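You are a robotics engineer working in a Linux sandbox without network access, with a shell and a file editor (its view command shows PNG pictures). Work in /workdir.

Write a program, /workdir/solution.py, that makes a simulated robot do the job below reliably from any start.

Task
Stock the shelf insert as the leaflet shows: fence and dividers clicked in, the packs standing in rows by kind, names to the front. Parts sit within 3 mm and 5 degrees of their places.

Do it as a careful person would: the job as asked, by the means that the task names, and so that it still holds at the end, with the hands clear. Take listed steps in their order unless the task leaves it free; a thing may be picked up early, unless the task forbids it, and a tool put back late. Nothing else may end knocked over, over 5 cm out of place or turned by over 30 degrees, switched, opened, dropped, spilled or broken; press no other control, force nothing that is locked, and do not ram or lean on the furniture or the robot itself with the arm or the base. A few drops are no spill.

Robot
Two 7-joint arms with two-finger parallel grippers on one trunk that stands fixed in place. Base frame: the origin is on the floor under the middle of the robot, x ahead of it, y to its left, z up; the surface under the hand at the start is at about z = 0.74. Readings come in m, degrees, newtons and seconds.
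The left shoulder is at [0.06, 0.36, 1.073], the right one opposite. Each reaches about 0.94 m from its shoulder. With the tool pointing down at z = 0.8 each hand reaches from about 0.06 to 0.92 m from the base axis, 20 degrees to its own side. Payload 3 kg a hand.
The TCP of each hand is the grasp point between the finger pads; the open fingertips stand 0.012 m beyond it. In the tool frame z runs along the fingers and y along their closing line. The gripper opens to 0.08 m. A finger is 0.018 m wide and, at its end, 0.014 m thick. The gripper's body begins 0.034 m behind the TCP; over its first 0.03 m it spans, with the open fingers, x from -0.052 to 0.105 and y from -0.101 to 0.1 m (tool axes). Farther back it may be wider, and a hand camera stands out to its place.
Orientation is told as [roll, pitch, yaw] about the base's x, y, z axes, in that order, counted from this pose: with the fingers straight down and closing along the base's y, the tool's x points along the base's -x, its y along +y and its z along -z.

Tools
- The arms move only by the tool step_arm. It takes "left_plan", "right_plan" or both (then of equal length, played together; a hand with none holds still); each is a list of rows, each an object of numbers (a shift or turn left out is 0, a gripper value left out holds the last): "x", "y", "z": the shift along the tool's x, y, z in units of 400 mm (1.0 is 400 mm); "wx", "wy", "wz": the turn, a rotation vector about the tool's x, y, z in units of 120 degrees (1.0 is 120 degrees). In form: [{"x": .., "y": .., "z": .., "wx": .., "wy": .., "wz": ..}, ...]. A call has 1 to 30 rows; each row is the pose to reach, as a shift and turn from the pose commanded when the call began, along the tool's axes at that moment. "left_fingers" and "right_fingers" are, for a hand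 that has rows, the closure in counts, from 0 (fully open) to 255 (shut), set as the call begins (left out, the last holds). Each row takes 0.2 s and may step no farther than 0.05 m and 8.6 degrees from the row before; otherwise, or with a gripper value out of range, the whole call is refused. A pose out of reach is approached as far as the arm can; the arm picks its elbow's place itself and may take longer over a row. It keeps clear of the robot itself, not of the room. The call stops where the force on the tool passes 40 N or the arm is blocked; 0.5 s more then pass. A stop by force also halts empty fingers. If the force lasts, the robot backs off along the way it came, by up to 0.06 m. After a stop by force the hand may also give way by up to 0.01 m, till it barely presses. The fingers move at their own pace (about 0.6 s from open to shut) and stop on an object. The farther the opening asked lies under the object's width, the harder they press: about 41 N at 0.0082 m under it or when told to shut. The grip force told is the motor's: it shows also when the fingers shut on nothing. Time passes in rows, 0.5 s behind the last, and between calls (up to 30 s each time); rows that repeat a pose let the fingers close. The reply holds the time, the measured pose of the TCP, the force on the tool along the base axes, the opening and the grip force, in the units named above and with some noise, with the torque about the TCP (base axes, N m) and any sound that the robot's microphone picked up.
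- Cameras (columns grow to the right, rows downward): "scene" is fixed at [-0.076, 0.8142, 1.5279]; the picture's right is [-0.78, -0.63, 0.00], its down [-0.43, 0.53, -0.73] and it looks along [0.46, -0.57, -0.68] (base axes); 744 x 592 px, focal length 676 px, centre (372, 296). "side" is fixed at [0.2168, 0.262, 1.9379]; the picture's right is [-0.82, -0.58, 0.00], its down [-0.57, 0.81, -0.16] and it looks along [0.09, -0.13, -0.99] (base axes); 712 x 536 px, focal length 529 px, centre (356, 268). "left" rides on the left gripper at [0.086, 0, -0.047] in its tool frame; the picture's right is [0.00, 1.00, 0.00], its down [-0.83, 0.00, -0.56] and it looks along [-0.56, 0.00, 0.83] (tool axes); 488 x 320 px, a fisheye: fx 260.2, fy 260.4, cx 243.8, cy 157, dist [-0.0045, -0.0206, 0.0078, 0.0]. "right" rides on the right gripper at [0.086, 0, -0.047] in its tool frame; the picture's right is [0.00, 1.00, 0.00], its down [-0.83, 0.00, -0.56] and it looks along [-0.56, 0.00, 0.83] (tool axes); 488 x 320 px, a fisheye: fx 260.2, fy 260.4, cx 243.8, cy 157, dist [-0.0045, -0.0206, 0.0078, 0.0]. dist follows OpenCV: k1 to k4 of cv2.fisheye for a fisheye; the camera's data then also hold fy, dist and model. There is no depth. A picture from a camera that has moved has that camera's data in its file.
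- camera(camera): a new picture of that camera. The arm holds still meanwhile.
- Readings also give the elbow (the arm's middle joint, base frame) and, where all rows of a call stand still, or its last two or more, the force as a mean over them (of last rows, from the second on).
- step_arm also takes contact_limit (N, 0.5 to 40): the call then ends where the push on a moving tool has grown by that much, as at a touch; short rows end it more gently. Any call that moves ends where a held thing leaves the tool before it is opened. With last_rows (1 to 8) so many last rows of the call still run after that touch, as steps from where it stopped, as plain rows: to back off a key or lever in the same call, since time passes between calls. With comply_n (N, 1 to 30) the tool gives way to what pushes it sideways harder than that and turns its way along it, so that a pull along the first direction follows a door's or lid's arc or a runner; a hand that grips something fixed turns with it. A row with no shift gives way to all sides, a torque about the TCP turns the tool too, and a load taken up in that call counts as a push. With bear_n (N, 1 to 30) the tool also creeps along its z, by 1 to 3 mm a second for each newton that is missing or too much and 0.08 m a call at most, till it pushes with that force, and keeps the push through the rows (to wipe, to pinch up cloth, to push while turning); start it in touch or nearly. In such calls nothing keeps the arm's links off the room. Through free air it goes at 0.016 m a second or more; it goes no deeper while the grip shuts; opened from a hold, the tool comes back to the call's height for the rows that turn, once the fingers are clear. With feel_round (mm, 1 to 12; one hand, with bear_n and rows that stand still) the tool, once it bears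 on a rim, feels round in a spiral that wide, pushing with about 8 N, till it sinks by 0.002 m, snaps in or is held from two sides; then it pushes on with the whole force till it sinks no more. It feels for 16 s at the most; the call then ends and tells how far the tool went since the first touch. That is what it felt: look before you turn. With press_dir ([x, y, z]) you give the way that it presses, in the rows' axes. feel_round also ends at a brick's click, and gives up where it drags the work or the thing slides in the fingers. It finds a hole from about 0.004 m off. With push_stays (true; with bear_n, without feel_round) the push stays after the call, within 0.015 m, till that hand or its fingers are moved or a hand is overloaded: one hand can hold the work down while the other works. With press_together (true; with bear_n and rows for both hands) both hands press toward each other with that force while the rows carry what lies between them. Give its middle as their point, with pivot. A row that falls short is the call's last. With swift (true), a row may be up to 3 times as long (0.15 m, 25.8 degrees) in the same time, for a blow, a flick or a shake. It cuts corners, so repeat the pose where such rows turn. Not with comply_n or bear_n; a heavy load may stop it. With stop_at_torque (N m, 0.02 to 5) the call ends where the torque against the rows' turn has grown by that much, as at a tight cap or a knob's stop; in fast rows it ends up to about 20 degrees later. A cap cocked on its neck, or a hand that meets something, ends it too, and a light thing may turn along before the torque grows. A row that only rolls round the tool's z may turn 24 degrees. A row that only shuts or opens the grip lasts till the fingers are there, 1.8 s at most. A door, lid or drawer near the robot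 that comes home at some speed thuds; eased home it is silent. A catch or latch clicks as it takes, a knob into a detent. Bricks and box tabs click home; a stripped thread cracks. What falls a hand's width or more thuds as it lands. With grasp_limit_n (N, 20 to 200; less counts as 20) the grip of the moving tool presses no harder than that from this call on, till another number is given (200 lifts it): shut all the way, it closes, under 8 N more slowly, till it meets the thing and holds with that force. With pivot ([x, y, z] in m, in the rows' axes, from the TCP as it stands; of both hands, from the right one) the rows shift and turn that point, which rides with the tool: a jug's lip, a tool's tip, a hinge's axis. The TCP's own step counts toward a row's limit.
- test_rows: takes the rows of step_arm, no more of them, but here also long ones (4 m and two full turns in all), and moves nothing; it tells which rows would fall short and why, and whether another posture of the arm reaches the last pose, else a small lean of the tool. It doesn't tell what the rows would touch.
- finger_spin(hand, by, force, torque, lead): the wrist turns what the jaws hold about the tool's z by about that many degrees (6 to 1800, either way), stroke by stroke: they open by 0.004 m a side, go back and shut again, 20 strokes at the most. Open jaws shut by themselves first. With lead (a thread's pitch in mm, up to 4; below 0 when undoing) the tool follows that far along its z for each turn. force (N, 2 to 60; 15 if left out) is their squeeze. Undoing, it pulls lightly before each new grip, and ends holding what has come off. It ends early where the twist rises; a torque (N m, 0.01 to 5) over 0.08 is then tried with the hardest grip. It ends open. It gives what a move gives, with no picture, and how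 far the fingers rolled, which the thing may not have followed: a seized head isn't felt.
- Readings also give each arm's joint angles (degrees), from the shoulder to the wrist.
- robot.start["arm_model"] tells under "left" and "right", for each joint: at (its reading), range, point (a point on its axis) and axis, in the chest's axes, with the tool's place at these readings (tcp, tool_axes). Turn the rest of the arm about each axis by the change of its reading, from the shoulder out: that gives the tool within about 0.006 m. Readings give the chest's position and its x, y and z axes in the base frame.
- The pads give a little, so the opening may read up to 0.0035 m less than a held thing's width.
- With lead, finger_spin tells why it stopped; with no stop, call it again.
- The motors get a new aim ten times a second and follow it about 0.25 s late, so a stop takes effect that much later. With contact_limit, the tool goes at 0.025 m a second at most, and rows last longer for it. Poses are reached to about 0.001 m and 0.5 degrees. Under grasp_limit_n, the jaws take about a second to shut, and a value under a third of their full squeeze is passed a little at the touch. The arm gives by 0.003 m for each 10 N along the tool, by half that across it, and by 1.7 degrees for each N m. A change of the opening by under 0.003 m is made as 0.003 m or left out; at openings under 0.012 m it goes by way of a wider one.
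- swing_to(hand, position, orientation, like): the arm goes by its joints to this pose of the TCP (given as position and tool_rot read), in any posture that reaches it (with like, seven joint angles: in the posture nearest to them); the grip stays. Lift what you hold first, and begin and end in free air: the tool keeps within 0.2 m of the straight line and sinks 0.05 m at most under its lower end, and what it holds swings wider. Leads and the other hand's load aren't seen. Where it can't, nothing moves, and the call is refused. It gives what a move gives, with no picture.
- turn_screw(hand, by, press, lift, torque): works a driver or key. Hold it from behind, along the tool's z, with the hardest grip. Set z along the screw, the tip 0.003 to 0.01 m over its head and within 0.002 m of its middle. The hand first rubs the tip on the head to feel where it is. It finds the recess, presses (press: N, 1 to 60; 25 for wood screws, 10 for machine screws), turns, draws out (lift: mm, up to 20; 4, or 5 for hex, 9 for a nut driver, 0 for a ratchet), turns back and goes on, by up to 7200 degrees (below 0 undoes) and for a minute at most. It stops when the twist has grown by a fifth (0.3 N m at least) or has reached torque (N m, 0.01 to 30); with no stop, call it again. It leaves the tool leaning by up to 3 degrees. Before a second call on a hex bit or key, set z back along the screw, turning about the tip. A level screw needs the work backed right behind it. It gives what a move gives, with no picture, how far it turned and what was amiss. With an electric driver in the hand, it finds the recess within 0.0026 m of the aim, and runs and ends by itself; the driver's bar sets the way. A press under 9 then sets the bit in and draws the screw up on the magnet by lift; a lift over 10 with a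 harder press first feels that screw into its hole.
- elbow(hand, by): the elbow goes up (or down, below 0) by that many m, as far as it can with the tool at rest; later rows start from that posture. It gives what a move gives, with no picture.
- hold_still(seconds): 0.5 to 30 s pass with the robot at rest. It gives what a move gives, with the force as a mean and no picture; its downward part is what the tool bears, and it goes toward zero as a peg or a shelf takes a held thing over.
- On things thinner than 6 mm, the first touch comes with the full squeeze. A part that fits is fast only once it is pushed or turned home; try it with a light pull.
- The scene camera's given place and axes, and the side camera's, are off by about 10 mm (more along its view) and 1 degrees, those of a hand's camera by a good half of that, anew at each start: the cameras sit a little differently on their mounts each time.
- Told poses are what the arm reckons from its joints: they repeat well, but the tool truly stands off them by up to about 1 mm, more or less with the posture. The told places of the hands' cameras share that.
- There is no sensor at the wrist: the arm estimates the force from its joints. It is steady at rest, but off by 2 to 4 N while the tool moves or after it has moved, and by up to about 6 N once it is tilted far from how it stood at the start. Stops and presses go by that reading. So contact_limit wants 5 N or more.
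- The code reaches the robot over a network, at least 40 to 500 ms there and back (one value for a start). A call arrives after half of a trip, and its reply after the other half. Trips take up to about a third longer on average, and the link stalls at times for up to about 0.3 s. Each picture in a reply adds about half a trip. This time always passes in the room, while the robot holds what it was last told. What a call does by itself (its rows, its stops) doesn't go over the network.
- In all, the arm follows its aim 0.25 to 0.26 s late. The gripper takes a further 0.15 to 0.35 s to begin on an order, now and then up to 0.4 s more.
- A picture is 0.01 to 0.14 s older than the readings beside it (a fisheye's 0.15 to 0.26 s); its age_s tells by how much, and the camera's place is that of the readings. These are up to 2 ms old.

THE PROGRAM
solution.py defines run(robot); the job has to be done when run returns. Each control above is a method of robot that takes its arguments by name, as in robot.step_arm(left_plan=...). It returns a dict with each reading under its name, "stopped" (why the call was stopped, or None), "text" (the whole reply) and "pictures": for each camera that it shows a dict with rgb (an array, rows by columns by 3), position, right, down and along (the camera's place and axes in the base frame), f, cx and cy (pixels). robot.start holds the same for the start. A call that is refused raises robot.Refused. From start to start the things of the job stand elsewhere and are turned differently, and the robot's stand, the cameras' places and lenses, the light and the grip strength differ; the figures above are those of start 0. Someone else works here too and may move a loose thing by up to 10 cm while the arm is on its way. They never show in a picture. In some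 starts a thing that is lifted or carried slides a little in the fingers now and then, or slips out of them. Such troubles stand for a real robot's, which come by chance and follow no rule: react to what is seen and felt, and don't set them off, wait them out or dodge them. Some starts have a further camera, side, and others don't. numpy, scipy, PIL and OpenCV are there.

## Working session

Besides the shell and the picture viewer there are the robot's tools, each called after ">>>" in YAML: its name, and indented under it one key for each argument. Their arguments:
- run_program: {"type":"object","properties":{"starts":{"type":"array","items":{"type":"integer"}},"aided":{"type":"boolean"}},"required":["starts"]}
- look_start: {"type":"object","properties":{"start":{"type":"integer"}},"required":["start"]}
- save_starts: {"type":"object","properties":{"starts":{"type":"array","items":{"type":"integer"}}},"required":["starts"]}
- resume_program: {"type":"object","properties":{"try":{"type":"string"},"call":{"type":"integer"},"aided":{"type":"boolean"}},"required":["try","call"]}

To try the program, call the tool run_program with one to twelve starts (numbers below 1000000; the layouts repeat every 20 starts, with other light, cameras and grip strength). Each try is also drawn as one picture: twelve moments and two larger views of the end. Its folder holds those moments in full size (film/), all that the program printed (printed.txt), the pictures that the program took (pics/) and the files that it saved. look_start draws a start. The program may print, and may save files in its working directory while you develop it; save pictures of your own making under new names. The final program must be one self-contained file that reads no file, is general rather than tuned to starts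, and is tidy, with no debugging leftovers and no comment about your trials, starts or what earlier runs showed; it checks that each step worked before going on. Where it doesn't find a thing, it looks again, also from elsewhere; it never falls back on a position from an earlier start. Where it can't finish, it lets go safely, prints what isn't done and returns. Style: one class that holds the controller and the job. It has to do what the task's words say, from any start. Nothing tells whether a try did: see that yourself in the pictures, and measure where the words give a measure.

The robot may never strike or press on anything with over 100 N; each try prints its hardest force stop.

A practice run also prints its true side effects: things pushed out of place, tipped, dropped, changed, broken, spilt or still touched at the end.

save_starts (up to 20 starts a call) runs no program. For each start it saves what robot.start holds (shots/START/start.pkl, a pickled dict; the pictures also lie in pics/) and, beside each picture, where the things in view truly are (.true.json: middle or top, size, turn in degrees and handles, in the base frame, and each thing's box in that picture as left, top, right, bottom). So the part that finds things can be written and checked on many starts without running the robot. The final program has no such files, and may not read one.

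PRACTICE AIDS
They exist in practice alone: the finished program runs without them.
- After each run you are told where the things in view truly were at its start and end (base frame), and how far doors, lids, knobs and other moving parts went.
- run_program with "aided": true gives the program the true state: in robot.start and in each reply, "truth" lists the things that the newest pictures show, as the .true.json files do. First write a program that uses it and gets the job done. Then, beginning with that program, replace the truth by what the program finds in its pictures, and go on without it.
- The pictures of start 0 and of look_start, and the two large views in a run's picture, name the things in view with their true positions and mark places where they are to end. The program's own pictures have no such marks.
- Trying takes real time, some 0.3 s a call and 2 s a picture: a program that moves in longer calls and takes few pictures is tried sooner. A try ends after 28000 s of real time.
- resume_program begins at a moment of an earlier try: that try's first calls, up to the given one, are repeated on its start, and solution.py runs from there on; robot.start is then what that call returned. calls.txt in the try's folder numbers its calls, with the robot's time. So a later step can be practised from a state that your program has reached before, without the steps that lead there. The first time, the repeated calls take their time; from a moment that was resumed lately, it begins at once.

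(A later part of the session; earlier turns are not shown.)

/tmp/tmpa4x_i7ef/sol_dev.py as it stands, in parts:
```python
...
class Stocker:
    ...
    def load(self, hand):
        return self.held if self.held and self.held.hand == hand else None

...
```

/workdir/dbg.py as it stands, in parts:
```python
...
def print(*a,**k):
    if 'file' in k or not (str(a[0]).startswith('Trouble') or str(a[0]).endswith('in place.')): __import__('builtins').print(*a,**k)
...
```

>>> run_program:
  starts: [1000,1001,1002,1003,1004,1005,1006,1007,1008,1009,1010,1011]
  aided: false

```text
start 1000: the program ran to its end; ended at 1357 s after 772 calls; force stops 0; side effects: none; picture: runs/025_start1000/film.png
truly, at the start (base frame, m): small day pack middle [0.38, 0.346, 0.779], turned 0.0 degrees; slim liner carton middle [0.635, 0.277, 0.774], turned -178.0 degrees; small night pack middle [0.39, 0.433, 0.779], turned -158.0 degrees; small day pack middle [0.528, 0.418, 0.779], turned -176.0 degrees; slim liner carton middle [0.388, 0.622, 0.774], turned 56.0 degrees; small day pack middle [0.552, 0.487, 0.779], turned -1.0 degrees; small night pack middle [0.314, -0.242, 0.779], turned -3.0 degrees; small day pack middle [0.481, -0.252, 0.779], turned -170.0 degrees; slim liner carton middle [0.342, -0.319, 0.774], turned -176.0 degrees; small day pack middle [0.497, -0.326, 0.779], turned -1.0 degrees; small night pack middle [0.357, -0.407, 0.779], turned 164.0 degrees; slim liner carton middle [0.515, -0.42, 0.774], turned -146.0 degrees; front fence middle [0.591, 0.064, 0.758], turned -90.0 degrees; lane divider middle [0.445, 0.267, 0.745], turned 94.0 degrees; lane divider middle [0.446, -0.178, 0.766], turned -86.0 degrees; shelf insert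 leaflet middle [0.769, -0.038, 0.873], turned -103.0 degrees
truly, at the end (base frame, m): small day pack middle [0.449, 0.162, 0.793], turned -89.0 degrees; slim liner carton middle [0.475, -0.063, 0.788], turned -90.0 degrees; small night pack middle [0.45, 0.05, 0.793], turned -89.0 degrees; small day pack middle [0.368, 0.164, 0.793], turned -90.0 degrees; slim liner carton middle [0.526, -0.064, 0.788], turned -90.0 degrees; small day pack middle [0.407, 0.164, 0.793], turned -88.0 degrees; small night pack middle [0.383, 0.05, 0.793], turned -90.0 degrees; small day pack middle [0.491, 0.164, 0.793], turned -89.0 degrees; slim liner carton middle [0.373, -0.063, 0.788], turned -90.0 degrees; small day pack middle [0.533, 0.163, 0.793], turned -89.0 degrees; small night pack middle [0.517, 0.05, 0.793], turned -90.0 degrees; slim liner carton middle [0.424, -0.064, 0.788], turned -90.0 degrees; front fence middle [0.343, 0.05, 0.766], turned -90.0 degrees; lane divider middle [0.453, 0.107, 0.774], turned 90.0 degrees; lane divider middle [0.453, -0.007, 0.774], turned -90.0 degrees
fence: 1 of 1 in place.
divider: 2 of 2 in place.
day: 5 of 5 in place.
night: 3 of 3 in place.
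liner: 4 of 4 in place.

start 1001: the program ran to its end; ended at 1524 s after 720 calls; force stops 0; side effects: none; picture: runs/025_start1001/film.png
truly, at the start (base frame, m): small day pack middle [0.506, 0.269, 0.779], turned -16.0 degrees; slim liner carton middle [0.793, 0.225, 0.774], turned 110.0 degrees; small night pack middle [0.483, 0.361, 0.779], turned 175.0 degrees; small day pack middle [0.693, 0.357, 0.779], turned -179.0 degrees; slim liner carton middle [0.413, 0.519, 0.774], turned -38.0 degrees; small day pack middle [0.541, 0.49, 0.779], turned -27.0 degrees; small night pack middle [0.493, -0.286, 0.779], turned 5.0 degrees; small day pack middle [0.611, -0.293, 0.779], turned -174.0 degrees; slim liner carton middle [0.461, -0.365, 0.774], turned -179.0 degrees; small day pack middle [0.582, -0.383, 0.779], turned -167.0 degrees; small night pack middle [0.506, -0.476, 0.779], turned -145.0 degrees; slim liner carton middle [0.735, -0.267, 0.774], turned -44.0 degrees; front fence middle [0.707, -0.002, 0.758], turned -82.0 degrees; lane divider middle [0.487, 0.205, 0.766], turned -92.0 degrees; lane divider middle [0.533, -0.212, 0.766], turned -96.0 degrees; shelf insert middle [0.534, 0.0, 0.761], turned -90.0 degrees
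truly, at the end (base frame, m): small day pack middle [0.467, 0.114, 0.793], turned -89.0 degrees; slim liner carton middle [0.574, -0.116, 0.788], turned -90.0 degrees; small night pack middle [0.55, -0.001, 0.793], turned -91.0 degrees; small day pack middle [0.508, 0.114, 0.793], turned -90.0 degrees; slim liner carton middle [0.627, -0.113, 0.788], turned -90.0 degrees; small day pack middle [0.549, 0.115, 0.793], turned -90.0 degrees; small night pack middle [0.483, 0.0, 0.793], turned -91.0 degrees; small day pack middle [0.59, 0.114, 0.793], turned -90.0 degrees; slim liner carton middle [0.473, -0.115, 0.788], turned -90.0 degrees; small day pack middle [0.633, 0.113, 0.793], turned -90.0 degrees; small night pack middle [0.617, 0.0, 0.793], turned -91.0 degrees; slim liner carton middle [0.524, -0.113, 0.788], turned -90.0 degrees; front fence middle [0.443, 0.0, 0.766], turned -90.0 degrees; lane divider middle [0.553, 0.057, 0.774], turned -90.0 degrees; lane divider middle [0.553, -0.057, 0.774], turned -90.0 degrees
fence: 1 of 1 in place.
divider: 2 of 2 in place.
day: 5 of 5 in place.
night: 3 of 3 in place.
liner: 4 of 4 in place.

start 1002: the program ran to its end; ended at 1284 s after 780 calls; force stops 0; side effects: none; picture: runs/025_start1002/film.png
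truly, at the start (base frame, m): small day pack middle [0.324, 0.226, 0.779], turned 2.0 degrees; slim liner carton middle [0.62, 0.296, 0.774], turned -6.0 degrees; small night pack middle [0.34, 0.365, 0.779], turned -174.0 degrees; small day pack middle [0.577, 0.376, 0.779], turned -174.0 degrees; slim liner carton middle [0.313, 0.456, 0.774], turned -15.0 degrees; small day pack middle [0.488, 0.47, 0.779], turned -25.0 degrees; small night pack middle [0.312, -0.301, 0.779], turned 0.0 degrees; small day pack middle [0.459, -0.289, 0.779], turned 5.0 degrees; slim liner carton middle [0.336, -0.565, 0.774], turned 9.0 degrees; small day pack middle [0.542, -0.367, 0.779], turned 22.0 degrees; small night pack middle [0.391, -0.401, 0.779], turned -81.0 degrees; slim liner carton middle [0.491, -0.473, 0.774], turned 80.0 degrees; front fence middle [0.6, -0.019, 0.758], turned -89.0 degrees; lane divider middle [0.49, 0.229, 0.766], turned -95.0 degrees; lane divider middle [0.449, -0.209, 0.766], turned -92.0 degrees; shelf insert middle [0.434, 0.0, 0.761], turned -90.0 degrees
truly, at the end (base frame, m): small day pack middle [0.367, 0.114, 0.793], turned -89.0 degrees; slim liner carton middle [0.424, -0.113, 0.788], turned -90.0 degrees; small night pack middle [0.45, -0.001, 0.793], turned -90.0 degrees; small day pack middle [0.409, 0.114, 0.793], turned -90.0 degrees; slim liner carton middle [0.528, -0.115, 0.788], turned -90.0 degrees; small day pack middle [0.449, 0.114, 0.793], turned -89.0 degrees; small night pack middle [0.382, 0.0, 0.793], turned -90.0 degrees; small day pack middle [0.491, 0.114, 0.793], turned -89.0 degrees; slim liner carton middle [0.475, -0.113, 0.788], turned -90.0 degrees; small day pack middle [0.533, 0.113, 0.793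], turned -89.0 degrees; small night pack middle [0.518, -0.001, 0.793], turned -90.0 degrees; slim liner carton middle [0.372, -0.113, 0.788], turned -90.0 degrees; front fence middle [0.343, 0.0, 0.766], turned -90.0 degrees; lane divider middle [0.453, 0.057, 0.774], turned -90.0 degrees; lane divider middle [0.453, -0.057, 0.774], turned -90.0 degrees
Trouble: the left arm fell short.
Trouble: the left arm fell short.
Trouble: the left arm fell short.
Trouble: the left arm fell short.
fence: 1 of 1 in place.
divider: 2 of 2 in place.
day: 5 of 5 in place.
night: 3 of 3 in place.
liner: 4 of 4 in place.

start 1003: the program ran to its end; ended at 1303 s after 715 calls; force stops 0; side effects: none; picture: runs/025_start1003/film.png
truly, at the start (base frame, m): small day pack middle [0.409, 0.335, 0.779], turned -172.0 degrees; slim liner carton middle [0.685, 0.381, 0.774], turned -98.0 degrees; small night pack middle [0.369, 0.457, 0.779], turned -162.0 degrees; small day pack middle [0.528, 0.41, 0.779], turned -83.0 degrees; slim liner carton middle [0.355, 0.585, 0.774], turned -129.0 degrees; small day pack middle [0.609, 0.517, 0.779], turned -20.0 degrees; small night pack middle [0.385, -0.239, 0.779], turned 4.0 degrees; small day pack middle [0.5, -0.236, 0.779], turned 176.0 degrees; slim liner carton middle [0.333, -0.332, 0.774], turned 169.0 degrees; small day pack middle [0.49, -0.326, 0.779], turned -16.0 degrees; small night pack middle [0.381, -0.441, 0.779], turned -165.0 degrees; slim liner carton middle [0.696, -0.24, 0.774], turned 91.0 degrees; front fence middle [0.606, 0.003, 0.758], turned -87.0 degrees; lane divider middle [0.473, 0.27, 0.766], turned -90.0 degrees; lane divider middle [0.423, -0.169, 0.766], turned -97.0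 degrees; shelf insert leaflet middle [0.777, 0.071, 0.873], turned -79.0 degrees
truly, at the end (base frame, m): small day pack middle [0.368, 0.164, 0.793], turned -89.0 degrees; slim liner carton middle [0.474, -0.064, 0.788], turned -90.0 degrees; small night pack middle [0.45, 0.051, 0.793], turned -90.0 degrees; small day pack middle [0.409, 0.164, 0.793], turned -89.0 degrees; slim liner carton middle [0.527, -0.064, 0.788], turned -90.0 degrees; small day pack middle [0.449, 0.165, 0.793], turned -89.0 degrees; small night pack middle [0.383, 0.049, 0.793], turned -90.0 degrees; small day pack middle [0.492, 0.164, 0.793], turned -89.0 degrees; slim liner carton middle [0.373, -0.065, 0.788], turned -90.0 degrees; small day pack middle [0.532, 0.164, 0.793], turned -89.0 degrees; small night pack middle [0.518, 0.051, 0.793], turned -90.0 degrees; slim liner carton middle [0.425, -0.063, 0.788], turned -90.0 degrees; front fence middle [0.343, 0.05, 0.766], turned -90.0 degrees; lane divider middle [0.453, 0.107, 0.774], turned -90.0 degrees; lane divider middle [0.453, -0.007, 0.774], turned 90.0 degrees
fence: 1 of 1 in place.
divider: 2 of 2 in place.
day: 5 of 5 in place.
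night: 3 of 3 in place.
liner: 4 of 4 in place.

start 1004: the program ran to its end; ended at 1964 s after 1138 calls; force stops 0; side effects: none; picture: runs/025_start1004/film.png
truly, at the start (base frame, m): small day pack middle [0.444, 0.226, 0.779], turned -6.0 degrees; slim liner carton middle [0.834, 0.152, 0.774], turned -163.0 degrees; small night pack middle [0.446, 0.319, 0.779], turned -176.0 degrees; small day pack middle [0.589, 0.229, 0.779], turned 167.0 degrees; slim liner carton middle [0.611, 0.503, 0.774], turned -46.0 degrees; small day pack middle [0.658, 0.344, 0.779], turned 23.0 degrees; small night pack middle [0.439, -0.332, 0.779], turned 5.0 degrees; small day pack middle [0.582, -0.337, 0.779], turned 25.0 degrees; slim liner carton middle [0.424, -0.42, 0.774], turned 165.0 degrees; small day pack middle [0.619, -0.459, 0.779], turned 1.0 degrees; small night pack middle [0.461, -0.539, 0.779], turned 51.0 degrees; slim liner carton middle [0.615, -0.565, 0.774], turned 143.0 degrees; front fence middle [0.709, -0.006, 0.758], turned -89.0 degrees; lane divider middle [0.571, 0.167, 0.766], turned -96.0 degrees; lane divider middle [0.518, -0.263, 0.766], turned -89.0 degrees; shelf insert middle [0.534, -0.05, 0.761], turned -90.0 degrees
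truly, at the end (base frame, m): small day pack middle [0.468, 0.063, 0.793], turned -90.0 degrees; slim liner carton middle [0.576, -0.164, 0.788], turned -90.0 degrees; small night pack middle [0.549, -0.051, 0.793], turned -90.0 degrees; small day pack middle [0.55, 0.064, 0.793], turned -89.0 degrees; slim liner carton middle [0.524, -0.166, 0.788], turned -90.0 degrees; small day pack middle [0.59, 0.064, 0.793], turned -89.0 degrees; small night pack middle [0.482, -0.05, 0.793], turned -90.0 degrees; small day pack middle [0.509, 0.063, 0.793], turned -89.0 degrees; slim liner carton middle [0.472, -0.163, 0.788], turned -90.0 degrees; small day pack middle [0.632, 0.063, 0.793], turned -90.0 degrees; small night pack middle [0.616, -0.05, 0.793], turned -90.0 degrees; slim liner carton middle [0.626, -0.165, 0.788], turned -90.0 degrees; front fence middle [0.443, -0.05, 0.766], turned -90.0 degrees; lane divider middle [0.553, 0.007, 0.774], turned -90.0 degrees; lane divider middle [0.553, -0.107, 0.774], turned -90.0 degrees
Trouble: the day slipped out of the fingers.
Trouble: the day slipped out of the fingers.
Trouble: the day slipped out of the fingers.
Trouble: the day slipped out of the fingers.
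Trouble: the left arm fell short.
Trouble: the liner slipped out of the fingers.
fence: 1 of 1 in place.
divider: 2 of 2 in place.
day: 5 of 5 in place.
night: 3 of 3 in place.
liner: 4 of 4 in place.

start 1005: the program ran to its end; ended at 1381 s after 803 calls; force stops 0; side effects: none; picture: runs/025_start1005/film.png
truly, at the start (base frame, m): small day pack middle [0.394, 0.328, 0.779], turned 13.0 degrees; slim liner carton middle [0.647, 0.318, 0.774], turned -103.0 degrees; small night pack middle [0.359, 0.408, 0.779], turned -172.0 degrees; small day pack middle [0.507, 0.408, 0.779], turned -174.0 degrees; slim liner carton middle [0.321, 0.555, 0.774], turned 82.0 degrees; small day pack middle [0.433, 0.503, 0.779], turned 171.0 degrees; small night pack middle [0.37, -0.289, 0.779], turned -31.0 degrees; small day pack middle [0.501, -0.245, 0.779], turned -156.0 degrees; slim liner carton middle [0.619, -0.5, 0.774], turned 17.0 degrees; small day pack middle [0.59, -0.33, 0.779], turned 0.0 degrees; small night pack middle [0.385, -0.389, 0.779], turned -176.0 degrees; slim liner carton middle [0.685, -0.196, 0.774], turned -24.0 degrees; front fence middle [0.623, 0.056, 0.758], turned -94.0 degrees; lane divider middle [0.414, 0.259, 0.766], turned -94.0 degrees; lane divider middle [0.362, -0.154, 0.766], turned -94.0 degrees; shelf insert leaflet middle [0.81, 0.128, 0.873], turned -92.0 degrees
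truly, at the end (base frame, m): small day pack middle [0.368, 0.164, 0.793], turned -90.0 degrees; slim liner carton middle [0.526, -0.065, 0.788], turned -90.0 degrees; small night pack middle [0.449, 0.05, 0.793], turned -89.0 degrees; small day pack middle [0.408, 0.164, 0.793], turned -89.0 degrees; slim liner carton middle [0.474, -0.064, 0.788], turned -90.0 degrees; small day pack middle [0.45, 0.164, 0.793], turned -90.0 degrees; small night pack middle [0.382, 0.05, 0.793], turned -89.0 degrees; small day pack middle [0.49, 0.164, 0.793], turned -90.0 degrees; slim liner carton middle [0.425, -0.064, 0.788], turned -90.0 degrees; small day pack middle [0.532, 0.163, 0.793], turned -89.0 degrees; small night pack middle [0.516, 0.05, 0.793], turned -90.0 degrees; slim liner carton middle [0.373, -0.063, 0.788], turned -90.0 degrees; front fence middle [0.343, 0.05, 0.766], turned -90.0 degrees; lane divider middle [0.453, 0.107, 0.774], turned -90.0 degrees; lane divider middle [0.453, -0.007, 0.774], turned 90.0 degrees
Trouble: the liner slipped out of the fingers.
fence: 1 of 1 in place.
divider: 2 of 2 in place.
day: 5 of 5 in place.
night: 3 of 3 in place.
liner: 4 of 4 in place.

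start 1006: the program ran to its end; ended at 1509 s after 715 calls; force stops 0; side effects: none; picture: runs/025_start1006/film.png
truly, at the start (base frame, m): small day pack middle [0.464, 0.383, 0.779], turned 162.0 degrees; slim liner carton middle [0.619, 0.381, 0.774], turned 2.0 degrees; small night pack middle [0.402, 0.5, 0.779], turned 163.0 degrees; small day pack middle [0.534, 0.468, 0.779], turned -170.0 degrees; slim liner carton middle [0.464, 0.636, 0.774], turned -28.0 degrees; small day pack middle [0.617, 0.556, 0.779], turned -168.0 degrees; small night pack middle [0.365, -0.22, 0.779], turned -7.0 degrees; small day pack middle [0.532, -0.191, 0.779], turned -177.0 degrees; slim liner carton middle [0.588, -0.275, 0.774], turned -3.0 degrees; small day pack middle [0.699, -0.182, 0.779], turned -4.0 degrees; small night pack middle [0.45, -0.371, 0.779], turned 59.0 degrees; slim liner carton middle [0.589, -0.438, 0.774], turned -76.0 degrees; front fence middle [0.658, 0.03, 0.758], turned -86.0 degrees; lane divider middle [0.501, 0.305, 0.766], turned -94.0 degrees; lane divider middle [0.493, -0.124, 0.766], turned -91.0 degrees; shelf insert middle [0.484, 0.1, 0.761], turned -90.0 degrees
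truly, at the end (base frame, m): small day pack middle [0.417, 0.213, 0.793], turned -90.0 degrees; slim liner carton middle [0.474, -0.013, 0.788], turned -90.0 degrees; small night pack middle [0.499, 0.1, 0.793], turned -89.0 degrees; small day pack middle [0.458, 0.214, 0.793], turned -90.0 degrees; slim liner carton middle [0.576, -0.014, 0.788], turned -90.0 degrees; small day pack middle [0.499, 0.214, 0.793], turned -89.0 degrees; small night pack middle [0.433, 0.1, 0.793], turned -90.0 degrees; small day pack middle [0.541, 0.213, 0.793], turned -89.0 degrees; slim liner carton middle [0.423, -0.014, 0.788], turned -90.0 degrees; small day pack middle [0.582, 0.215, 0.793], turned -88.0 degrees; small night pack middle [0.567, 0.101, 0.793], turned -90.0 degrees; slim liner carton middle [0.526, -0.015, 0.788], turned -91.0 degrees; front fence middle [0.393, 0.1, 0.766], turned -90.0 degrees; lane divider middle [0.503, 0.157, 0.774], turned -90.0 degrees; lane divider middle [0.503, 0.043, 0.774], turned -90.0 degrees
fence: 1 of 1 in place.
divider: 2 of 2 in place.
day: 5 of 5 in place.
night: 3 of 3 in place.
liner: 4 of 4 in place.

start 1007: the program ran to its end; ended at 1143 s after 715 calls; force stops 0; side effects: none; picture: runs/025_start1007/film.png
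truly, at the start (base frame, m): small day pack middle [0.411, 0.326, 0.779], turned 7.0 degrees; slim liner carton middle [0.603, 0.298, 0.774], turned -60.0 degrees; small night pack middle [0.323, 0.444, 0.779], turned 170.0 degrees; small day pack middle [0.572, 0.409, 0.779], turned -160.0 degrees; slim liner carton middle [0.376, 0.609, 0.774], turned -133.0 degrees; small day pack middle [0.556, 0.534, 0.779], turned 34.0 degrees; small night pack middle [0.346, -0.213, 0.779], turned 8.0 degrees; small day pack middle [0.507, -0.217, 0.779], turned 177.0 degrees; slim liner carton middle [0.504, -0.461, 0.774], turned -80.0 degrees; small day pack middle [0.467, -0.307, 0.779], turned 25.0 degrees; small night pack middle [0.36, -0.399, 0.779], turned 165.0 degrees; slim liner carton middle [0.634, -0.194, 0.774], turned -3.0 degrees; front fence middle [0.646, 0.052, 0.758], turned -85.0 degrees; lane divider middle [0.439, 0.273, 0.766], turned -91.0 degrees; lane divider middle [0.406, -0.155, 0.766], turned -90.0 degrees; shelf insert middle [0.434, 0.05, 0.761], turned -90.0 degrees
truly, at the end (base frame, m): small day pack middle [0.367, 0.164, 0.793], turned -89.0 degrees; slim liner carton middle [0.424, -0.063, 0.788], turned -90.0 degrees; small night pack middle [0.516, 0.051, 0.793], turned -90.0 degrees; small day pack middle [0.409, 0.165, 0.793], turned -89.0 degrees; slim liner carton middle [0.527, -0.064, 0.788], turned -90.0 degrees; small day pack middle [0.45, 0.164, 0.793], turned -88.0 degrees; small night pack middle [0.382, 0.05, 0.793], turned -90.0 degrees; small day pack middle [0.491, 0.164, 0.793], turned -88.0 degrees; slim liner carton middle [0.477, -0.063, 0.788], turned -90.0 degrees; small day pack middle [0.531, 0.164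, 0.793], turned -88.0 degrees; small night pack middle [0.449, 0.051, 0.793], turned -89.0 degrees; slim liner carton middle [0.374, -0.064, 0.788], turned -90.0 degrees; front fence middle [0.343, 0.05, 0.766], turned -90.0 degrees; lane divider middle [0.453, 0.107, 0.774], turned -90.0 degrees; lane divider middle [0.453, -0.007, 0.774], turned 90.0 degrees
Trouble: the left arm fell short.
Trouble: something is not where it was.
fence: 1 of 1 in place.
divider: 2 of 2 in place.
day: 5 of 5 in place.
night: 3 of 3 in place.
liner: 4 of 4 in place.

start 1008: the program ran to its end; ended at 1291 s after 800 calls; force stops 1, the hardest at 40 N; side effects: none; picture: runs/025_start1008/film.png
truly, at the start (base frame, m): small day pack middle [0.336, 0.282, 0.779], turned 6.0 degrees; slim liner carton middle [0.534, 0.542, 0.774], turned -173.0 degrees; small night pack middle [0.364, 0.38, 0.779], turned -158.0 degrees; small day pack middle [0.511, 0.307, 0.779], turned -151.0 degrees; slim liner carton middle [0.5, 0.427, 0.774], turned 21.0 degrees; small day pack middle [0.64, 0.413, 0.779], turned -23.0 degrees; small night pack middle [0.332, -0.299, 0.779], turned 8.0 degrees; small day pack middle [0.473, -0.275, 0.779], turned 179.0 degrees; slim liner carton middle [0.273, -0.413, 0.774], turned 91.0 degrees; small day pack middle [0.477, -0.396, 0.779], turned -179.0 degrees; small night pack middle [0.372, -0.466, 0.779], turned 175.0 degrees; slim liner carton middle [0.729, -0.4, 0.774], turned -47.0 degrees; front fence middle [0.616, -0.086, 0.758], turned -93.0 degrees; lane divider middle [0.458, 0.214, 0.766], turned -86.0 degrees; lane divider middle [0.475, -0.213, 0.766], turned -84.0 degrees; shelf insert leaflet middle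 [0.779, 0.1, 0.873], turned -82.0 degrees
truly, at the end (base frame, m): small day pack middle [0.368, 0.115, 0.793], turned -89.0 degrees; slim liner carton middle [0.475, -0.114, 0.788], turned -90.0 degrees; small night pack middle [0.449, 0.0, 0.793], turned -90.0 degrees; small day pack middle [0.408, 0.114, 0.793], turned -90.0 degrees; slim liner carton middle [0.422, -0.115, 0.788], turned -90.0 degrees; small day pack middle [0.449, 0.114, 0.793], turned -91.0 degrees; small night pack middle [0.382, 0.0, 0.793], turned -90.0 degrees; small day pack middle [0.491, 0.112, 0.793], turned -89.0 degrees; slim liner carton middle [0.527, -0.114, 0.788], turned -90.0 degrees; small day pack middle [0.533, 0.112, 0.793], turned -90.0 degrees; small night pack middle [0.517, 0.001, 0.793], turned -90.0 degrees; slim liner carton middle [0.374, -0.113, 0.788], turned -90.0 degrees; front fence middle [0.343, 0.0, 0.766], turned -90.0 degrees; lane divider middle [0.453, 0.057, 0.774], turned -90.0 degrees; lane divider middle [0.453, -0.057, 0.774], turned -90.0 degrees
fence: 1 of 1 in place.
divider: 2 of 2 in place.
day: 5 of 5 in place.
night: 3 of 3 in place.
liner: 4 of 4 in place.

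start 1009: the program ran to its end; ended at 1364 s after 732 calls; force stops 0; side effects: none; picture: runs/025_start1009/film.png
truly, at the start (base frame, m): small day pack middle [0.466, 0.269, 0.779], turned 8.0 degrees; slim liner carton middle [0.611, 0.238, 0.774], turned 0.0 degrees; small night pack middle [0.482, 0.353, 0.779], turned -171.0 degrees; small day pack middle [0.652, 0.303, 0.779], turned 171.0 degrees; slim liner carton middle [0.447, 0.529, 0.774], turned 83.0 degrees; small day pack middle [0.613, 0.43, 0.779], turned 21.0 degrees; small night pack middle [0.492, -0.337, 0.779], turned 10.0 degrees; small day pack middle [0.635, -0.355, 0.779], turned 162.0 degrees; slim liner carton middle [0.625, -0.608, 0.774], turned -156.0 degrees; small day pack middle [0.663, -0.448, 0.779], turned 178.0 degrees; small night pack middle [0.461, -0.575, 0.779], turned 86.0 degrees; slim liner carton middle [0.534, -0.452, 0.774], turned -33.0 degrees; front fence middle [0.713, 0.028, 0.758], turned -84.0 degrees; lane divider middle [0.522, 0.171, 0.766], turned -92.0 degrees; lane divider middle [0.545, -0.272, 0.766], turned -92.0 degrees; shelf insert middle [0.534, -0.05, 0.761], turned -90.0 degrees
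truly, at the end (base frame, m): small day pack middle [0.467, 0.063, 0.793], turned -90.0 degrees; slim liner carton middle [0.524, -0.163, 0.788], turned -90.0 degrees; small night pack middle [0.55, -0.05, 0.793], turned -89.0 degrees; small day pack middle [0.509, 0.064, 0.793], turned -89.0 degrees; slim liner carton middle [0.626, -0.164, 0.788], turned -90.0 degrees; small day pack middle [0.55, 0.064, 0.793], turned -89.0 degrees; small night pack middle [0.484, -0.051, 0.793], turned -90.0 degrees; small day pack middle [0.592, 0.064, 0.793], turned -89.0 degrees; slim liner carton middle [0.575, -0.165, 0.788], turned -90.0 degrees; small day pack middle [0.634, 0.063, 0.793], turned -90.0 degrees; small night pack middle [0.617, -0.051, 0.793], turned -90.0 degrees; slim liner carton middle [0.474, -0.164, 0.788], turned -90.0 degrees; front fence middle [0.443, -0.05, 0.766], turned -90.0 degrees; lane divider middle [0.553, 0.007, 0.774], turned -90.0 degrees; lane divider middle [0.553, -0.107, 0.774], turned -90.0 degrees
fence: 1 of 1 in place.
divider: 2 of 2 in place.
day: 5 of 5 in place.
night: 3 of 3 in place.
liner: 4 of 4 in place.

start 1010: the program ran to its end; ended at 1325 s after 711 calls; force stops 0; side effects: none; picture: runs/025_start1010/film.png
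truly, at the start (base frame, m): small day pack middle [0.353, 0.322, 0.779], turned -12.0 degrees; slim liner carton middle [0.492, 0.33, 0.774], turned 0.0 degrees; small night pack middle [0.322, 0.418, 0.779], turned 163.0 degrees; small day pack middle [0.482, 0.399, 0.779], turned 168.0 degrees; slim liner carton middle [0.335, 0.528, 0.774], turned 178.0 degrees; small day pack middle [0.637, 0.397, 0.779], turned -1.0 degrees; small night pack middle [0.358, -0.235, 0.779], turned -1.0 degrees; small day pack middle [0.574, -0.219, 0.779], turned -155.0 degrees; slim liner carton middle [0.291, -0.474, 0.774], turned 88.0 degrees; small day pack middle [0.532, -0.312, 0.779], turned -26.0 degrees; small night pack middle [0.405, -0.405, 0.779], turned -16.0 degrees; slim liner carton middle [0.527, -0.46, 0.774], turned 161.0 degrees; front fence middle [0.616, 0.092, 0.758], turned -82.0 degrees; lane divider middle [0.413, 0.26, 0.766], turned -95.0 degrees; lane divider middle [0.432, -0.155, 0.766], turned -88.0 degrees; shelf insert middle [0.434, 0.05, 0.761], turned -90.0 degrees
truly, at the end (base frame, m): small day pack middle [0.368, 0.164, 0.793], turned -90.0 degrees; slim liner carton middle [0.373, -0.064, 0.788], turned -90.0 degrees; small night pack middle [0.449, 0.05, 0.793], turned -90.0 degrees; small day pack middle [0.41, 0.164, 0.793], turned -89.0 degrees; slim liner carton middle [0.528, -0.064, 0.788], turned -90.0 degrees; small day pack middle [0.451, 0.163, 0.793], turned -89.0 degrees; small night pack middle [0.383, 0.049, 0.793], turned -90.0 degrees; small day pack middle [0.491, 0.164, 0.793], turned -89.0 degrees; slim liner carton middle [0.476, -0.064, 0.788], turned -92.0 degrees; small day pack middle [0.531, 0.163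, 0.793], turned -90.0 degrees; small night pack middle [0.517, 0.05, 0.793], turned -90.0 degrees; slim liner carton middle [0.425, -0.063, 0.788], turned -91.0 degrees; front fence middle [0.343, 0.05, 0.766], turned -90.0 degrees; lane divider middle [0.453, 0.107, 0.774], turned -90.0 degrees; lane divider middle [0.453, -0.007, 0.774], turned 90.0 degrees
fence: 1 of 1 in place.
divider: 2 of 2 in place.
day: 5 of 5 in place.
night: 3 of 3 in place.
liner: 4 of 4 in place.

start 1011: the program ran to its end; ended at 1641 s after 773 calls; force stops 0; side effects: none; picture: runs/025_start1011/film.png
truly, at the start (base frame, m): small day pack middle [0.381, 0.305, 0.779], turned -2.0 degrees; slim liner carton middle [0.654, 0.254, 0.774], turned -83.0 degrees; small night pack middle [0.407, 0.392, 0.779], turned 169.0 degrees; small day pack middle [0.549, 0.357, 0.779], turned 178.0 degrees; slim liner carton middle [0.505, 0.554, 0.774], turned -19.0 degrees; small day pack middle [0.654, 0.455, 0.779], turned -23.0 degrees; small night pack middle [0.377, -0.298, 0.779], turned 1.0 degrees; small day pack middle [0.536, -0.283, 0.779], turned 161.0 degrees; slim liner carton middle [0.503, -0.366, 0.774], turned -179.0 degrees; small day pack middle [0.692, -0.375, 0.779], turned 5.0 degrees; small night pack middle [0.454, -0.495, 0.779], turned -143.0 degrees; slim liner carton middle [0.792, -0.246, 0.774], turned -22.0 degrees; front fence middle [0.659, -0.001, 0.758], turned -93.0 degrees; lane divider middle [0.453, 0.212, 0.766], turned -82.0 degrees; lane divider middle [0.492, -0.213, 0.766], turned -97.0 degrees; shelf insert middle [0.484, 0.0, 0.761], turned -90.0 degrees
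truly, at the end (base frame, m): small day pack middle [0.418, 0.113, 0.793], turned -89.0 degrees; slim liner carton middle [0.474, -0.114, 0.788], turned -90.0 degrees; small night pack middle [0.499, 0.0, 0.793], turned -90.0 degrees; small day pack middle [0.459, 0.114, 0.793], turned -89.0 degrees; slim liner carton middle [0.526, -0.113, 0.788], turned -90.0 degrees; small day pack middle [0.499, 0.113, 0.793], turned -89.0 degrees; small night pack middle [0.433, 0.001, 0.793], turned -90.0 degrees; small day pack middle [0.541, 0.115, 0.793], turned -90.0 degrees; slim liner carton middle [0.424, -0.113, 0.788], turned -90.0 degrees; small day pack middle [0.582, 0.114, 0.793], turned -89.0 degrees; small night pack middle [0.567, -0.001, 0.793], turned -90.0 degrees; slim liner carton middle [0.577, -0.115, 0.788], turned -90.0 degrees; front fence middle [0.393, 0.0, 0.766], turned -90.0 degrees; lane divider middle [0.503, 0.057, 0.774], turned -90.0 degrees; lane divider middle [0.503, -0.057, 0.774], turned -90.0 degrees
fence: 1 of 1 in place.
divider: 2 of 2 in place.
day: 5 of 5 in place.
night: 3 of 3 in place.
liner: 4 of 4 in place.
```

```bash
cd /workdir; cat ev.py; ls runs/025_start1004 runs/025_start1004/film; head -c 600 runs/025_start1004/calls.txt
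```

```text
import sys,pickle,numpy as np
S=pickle.load(open(sys.argv[1]+'/shots.pkl','rb')); T={}
N={'small day pack':(.114,.0411,5,.793),'small night pack':(0,.0672,3,.793),'slim liner carton':(-.114,.0512,4,.788)}
for x in S[::-1]:
    f=[t for t in x['truth'] if t['name']=='front fence']
    if f and sum(t['name'] in N for t in x['truth'])==12:
        c=np.array(f[0]['centre'][:2])+(.0913,0); out=[]
        for t in x['truth']:
            if t['name'] in N:
                y,p,n,z=N[t['name']]; out.append((min(np.linalg.norm(np.array(t['centre'])-(*(c+(.0153+(k-(n-1)/2)*p,y)),z)) for k in range(n))*1000,abs(t['yaw']+90)))
        out=np.array(out); print('worst',np.sort(out[:,0])[::-1][:3].round(1),out[:,1].max(),'@',int(x['time'])); break
runs/025_start1004:
calls.txt
film
film.png
pics
printed.txt
solution.py

runs/025_start1004/film:
00_0s.png
01_48s.png
02_94s.png
03_172s.png
04_272s.png
05_435s.png
06_685s.png
07_896s.png
08_1101s.png
09_1290s.png
10_1593s.png
11_1964s.png
1 0.2 s test_rows
2 2.4 s step_arm
3 5.5 s step_arm
4 5.7 s camera
5 7.7 s step_arm
6 7.8 s camera
7 11.3 s step_arm
8 11.4 s camera
9 13.6 s step_arm
10 13.8 s camera
11 17.4 s step_arm
12 17.5 s camera
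13 19.8 s step_arm
14 19.9 s camera
15 22.6 s step_arm
16 22.7 s camera
17 26.6 s step_arm
18 26.7 s camera
19 29.8 s test_rows
20 32.0 s step_arm
21 32.2 s camera
22 32.4 s test_rows
23 35.0 s step_arm
24 35.1 s camera
25 35.3 s test_rows
26 37.3 s step_arm
27 37.5 s camera
28 37.7 s test_rows
29 40.5 s step_arm
30 40.6 s camera
31 40.8 s test_rows
32 42.8 s step_arm
33 42.9 s camera
34 43.0 
```

View /workdir/runs/025_start1004/film.png

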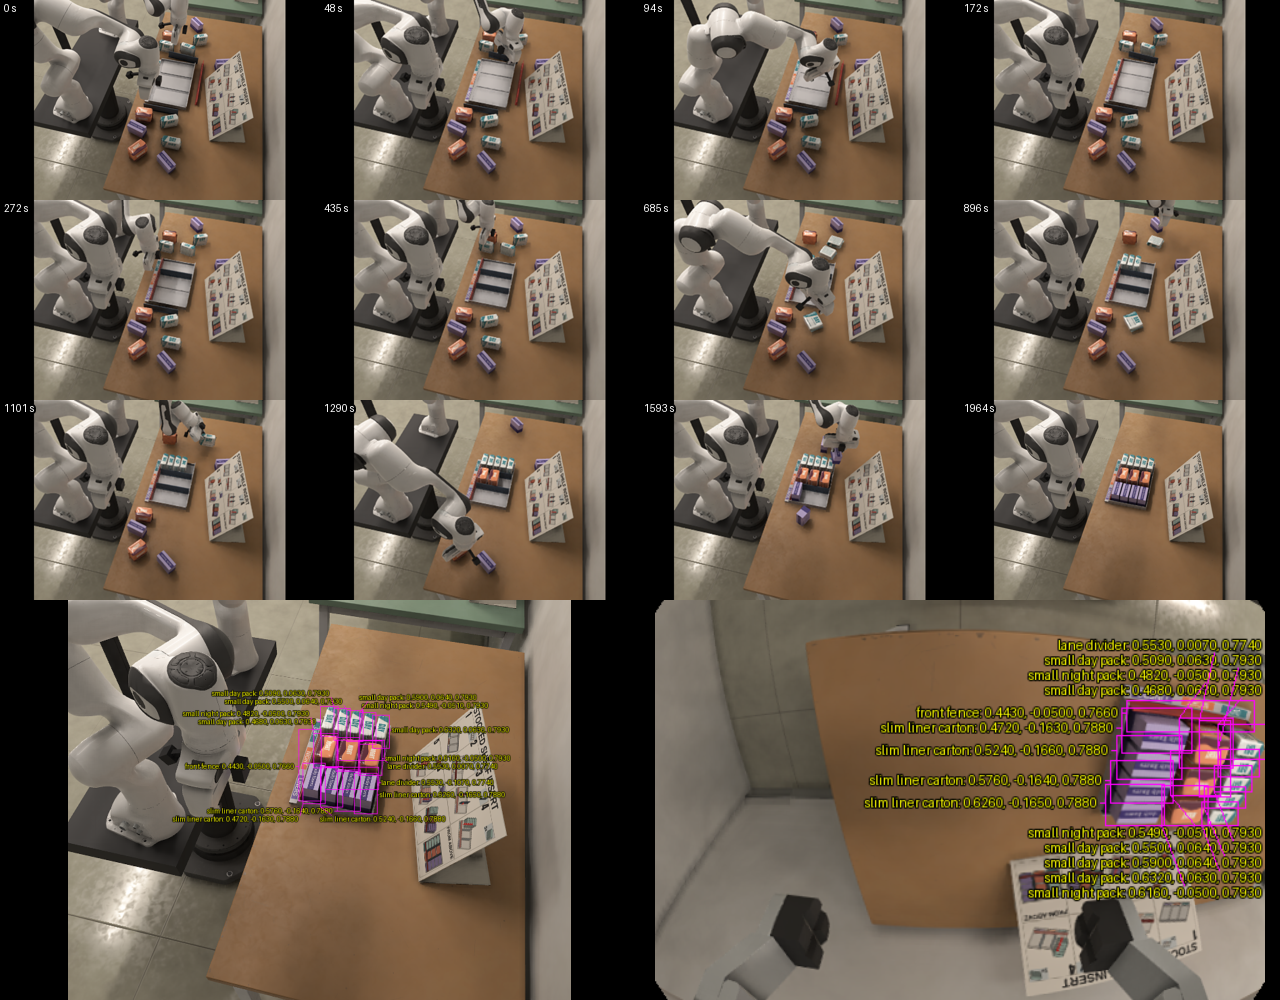

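```bash
cd /workdir; mkdir -p ends; cat > ends/025.txt <<'E'
1000 343 50 D 449 162 368 164 407 164 491 164 533 163 N 450 50 383 50 517 50 L 475 -63 526 -64 373 -63 424 -64
1001 443 0 D 467 114 508 114 549 115 590 114 633 113 N 550 -1 483 0 617 0 L 574 -116 627 -113 473 -115 524 -113
1002 343 0 D 367 114 409 114 449 114 491 114 533 113 N 450 -1 382 0 518 -1 L 424 -113 528 -115 475 -113 372 -113
1003 343 50 D 368 164 409 164 449 165 492 164 532 164 N 450 51 383 49 518 51 L 474 -64 527 -64 373 -65 425 -63
1004 443 -50 D 468 63 550 64 590 64 509 63 632 63 N 549 -51 482 -50 616 -50 L 576 -164 524 -166 472 -163 626 -165
1005 343 50 D 368 164 408 164 450 164 490 164 532 163 N 449 50 382 50 516 50 L 526 -65 474 -64 425 -64 373 -63
1006 393 100 D 417 213 458 214 499 214 541 213 582 215 N 499 100 433 100 567 101 L 474 -13 576 -14 423 -14 526 -15
1007 343 50 D 367 164 409 165 450 164 491 164 531 164 N 516 51 382 50 449 51 L 424 -63 527 -64 477 -63 374 -64
1008 343 0 D 368 115 408 114 449 114 491 112 533 112 N 449 0 382 0 517 1 L 475 -114 422 -115 527 -114 374 -113
1009 443 -50 D 467 63 509 64 550 64 592 64 634 63 N 550 -50 484 -51 617 -51 L 524 -163 626 -164 575 -165 474 -164
1010 343 50 D 368 164 410 164 451 163 491 164 531 163 N 449 50 383 49 517 50 L 373 -64 528 -64 476 -64 425 -63
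1011 393 0 D 418 113 459 114 499 113 541 115 582 114 N 499 0 433 1 567 -1 L 474 -114 526 -113 424 -113 577 -115
E
cat > ev2.py <<'E'
import sys,numpy as np,re
np.set_printoptions(precision=2,suppress=True)
T={'D':(114,41.1,5),'N':(0,67.2,3),'L':(-114,51.2,4)}; A=[]
for f in sys.argv[1:]:
  for l in open(f):
    p=re.split(r' ([DNL]) ',l.strip()); st,fx,fy=map(float,p[0].split()); E=[]
    for k,v in zip(p[1::2],p[2::2]):
        y,pt,n=T[k]; P=np.array(v.split(),float).reshape(-1,2); P=P[P[:,0].argsort()]
        E+=list(P-np.c_[fx+91.5+15.3+(np.arange(n)-(n-1)/2)*pt,np.full(n,fy+y)])
    E=np.array(E); A.append(E); print(int(st),np.sort(np.linalg.norm(E,axis=1))[::-1][:3])
A=np.array(A); print('mean',A.mean(0).T); print('sd',A.std(0).T)
E
python ev2.py ends/025.txt; grep -l -i "magenta\|255, *0, *255\|255,0,255" *.py; ls -t *.py | tail -50 | tr '\n' ' '
```

```text
1000 [2.15 1.7  1.41]
1001 [2.44 1.41 1.28]
1002 [1.72 1.41 1.41]
1003 [1.41 1.4  1.28]
1004 [2.01 1.41 1.28]
1005 [1.4  1.17 1.  ]
1006 [1.17 1.17 1.02]
1007 [1.89 1.41 1.28]
1008 [2.42 2.24 2.  ]
1009 [2.24 1.72 1.17]
1010 [1.56 1.41 1.4 ]
1011 [1.41 1.28 1.17]
mean [[-0.02 -0.12 -0.3   0.02  0.33  0.07 -0.38 -0.08  0.17 -0.12 -0.15  0.15]
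 [-0.25  0.   -0.17 -0.17 -0.67 -0.17 -0.08  0.08  0.33  0.33  0.   -0.25]]
sd [[0.49 0.76 0.65 0.64 0.85 0.62 0.49 0.64 0.69 0.76 0.92 0.72]
 [0.6  0.41 0.8  0.69 0.75 0.55 0.64 0.76 0.75 0.94 0.91 0.6 ]]
b6.py b5.py xe.py xd.py tq.py t10.py t9.py tp.py b1.py b3s.py b3.py xc.py tr.py b2s.py b2.py an4.py xb.py ed.py an3.py an2.py an1.py xa.py lay2.py t6.py t5.py t8.py t7.py t4.py t3.py t2.py t1.py faces.py cal1.py ex6.py lay.py ex5.py kin.py ex4.py ex3.py ortho.py fitins.py leaf3.py leaf2.py leaf.py vis0.py base.py ex2.py ex1.py mont.py tab.py 
```

```bash
cd /workdir; python - <<'E'
import cv2,glob,numpy as np
ims=[]
for r in sorted(glob.glob('runs/025_*')):
    f=sorted(glob.glob(r+'/pics/*.png')); 
    last=sorted(glob.glob(r+'/film/*.png'))[-1]
    im=cv2.imread(f[-12]); cv2.putText(im,r[-4:],(5,20),0,.7,(0,255,255),2); ims.append(im)
cv2.imwrite('v/m.png',np.vstack([np.hstack(ims[i:i+3]) for i in range(0,12,3)]))
E
```

```text
(no output)
```

View /workdir/v/m.png

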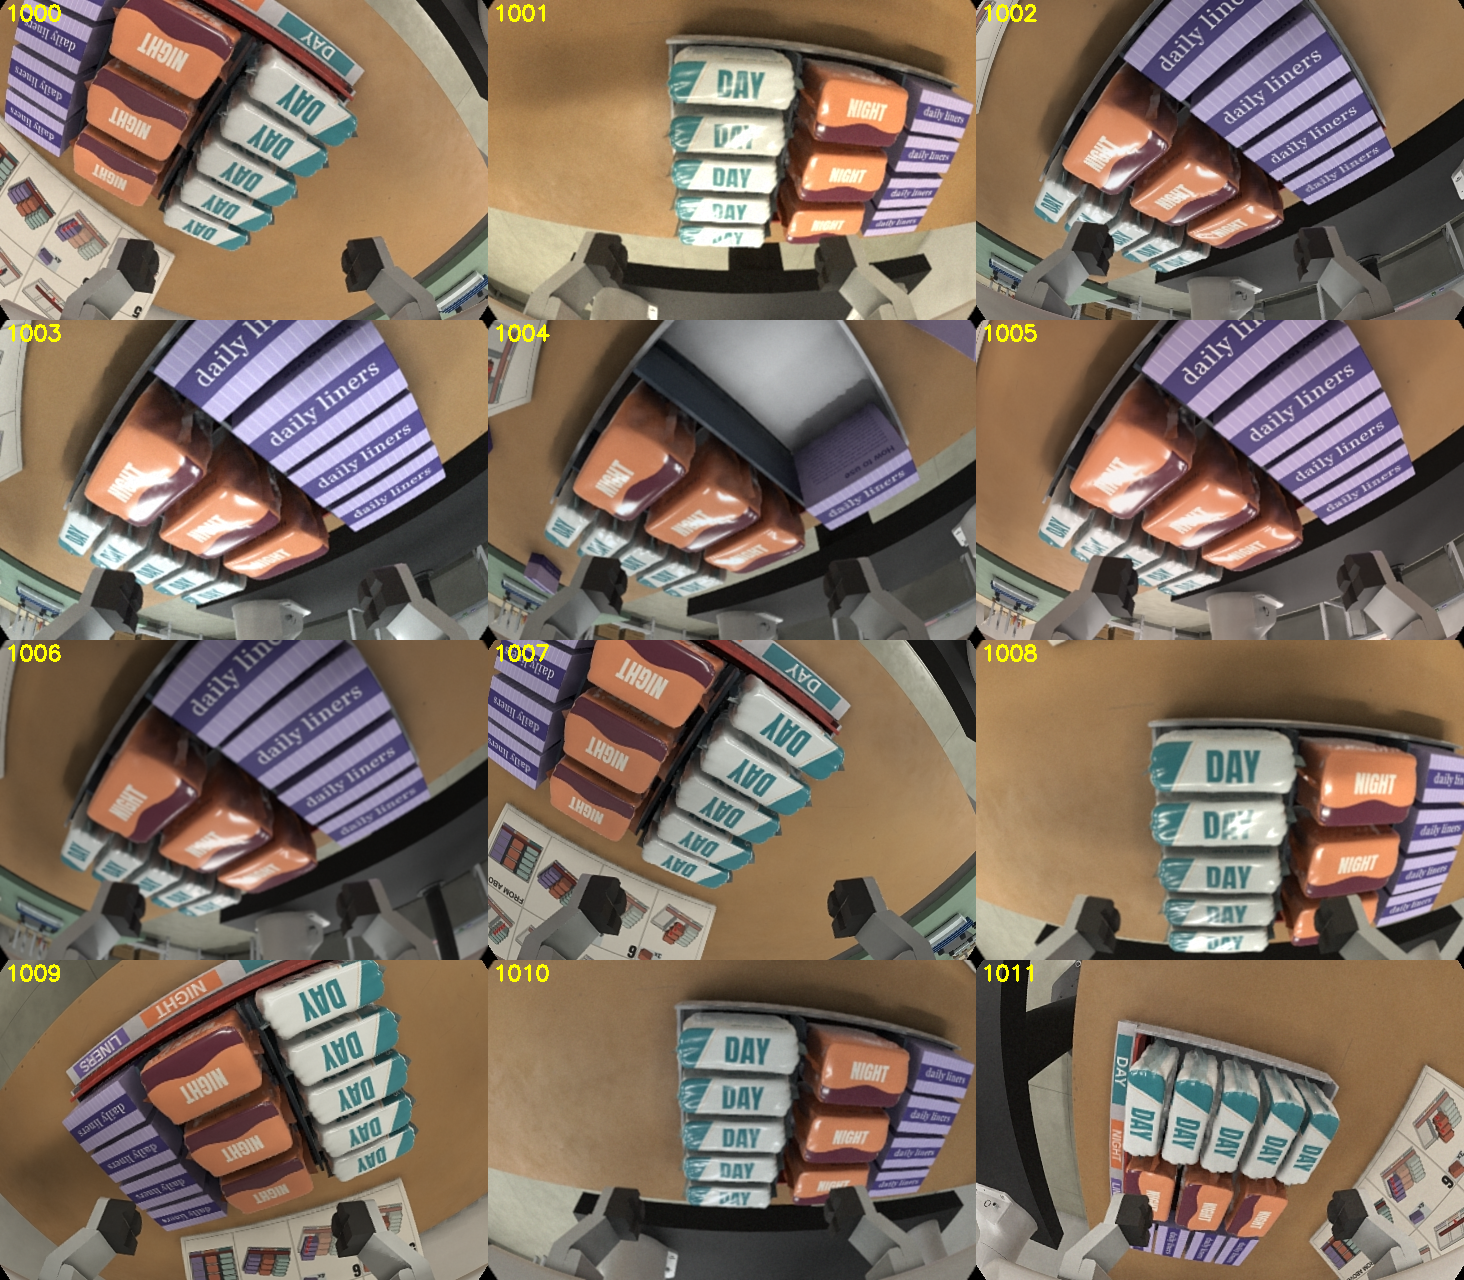

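```bash
cd /workdir; ls runs/025_start1000/pics | head -8; ls runs/025_start1000/pics | tail -4; cat runs/025_start1000/pics/000_scene.json; echo; python - <<'E'
import json,glob
for t in json.load(open(sorted(glob.glob('shots/0/pics/*scene*.true.json')+glob.glob('shots/0/*scene*.true.json'))[0])): print(t) if t['name'] not in globals().setdefault('S',set()) else 0; S.add(t['name'])
E
python - <<'E'
import cv2,numpy as np
im=cv2.imread('/workdir/runs/025_start1000/film.png'); print(im.shape)
b=im[600:]; nz=np.flatnonzero(b.max((0,2))>0); print(nz[0],nz[np.flatnonzero(np.diff(nz)>1)],nz[np.flatnonzero(np.diff(nz)>1)+1],nz[-1])
cv2.imwrite('/workdir/v/m.png',np.hstack([cv2.resize(b[60:260,230:430],None,fx=4,fy=4,interpolation=0),cv2.resize(b[20:220,1070:1270],None,fx=4,fy=4,interpolation=0)]))
E
```

```text
000_left.json
000_left.png
000_right.json
000_right.png
000_scene.json
000_scene.png
000_side.json
000_side.png
821_left.json
821_left.png
828_left.json
828_left.png
{"position": [0.1243, 0.8716, 1.5763], "right": [-0.9482, -0.3178, 0.0], "down": [-0.2323, 0.693, -0.6825], "along": [0.2169, -0.6471, -0.7309], "f": 524.3, "cx": 372.0, "cy": 296.0, "age_s": 0.121}
(1000, 1280, 3)
68 [570] [655] 1264Traceback (most recent call last):
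  File "<stdin>", line 2, in <module>
TypeError: string indices must be integers, not 'str'
```

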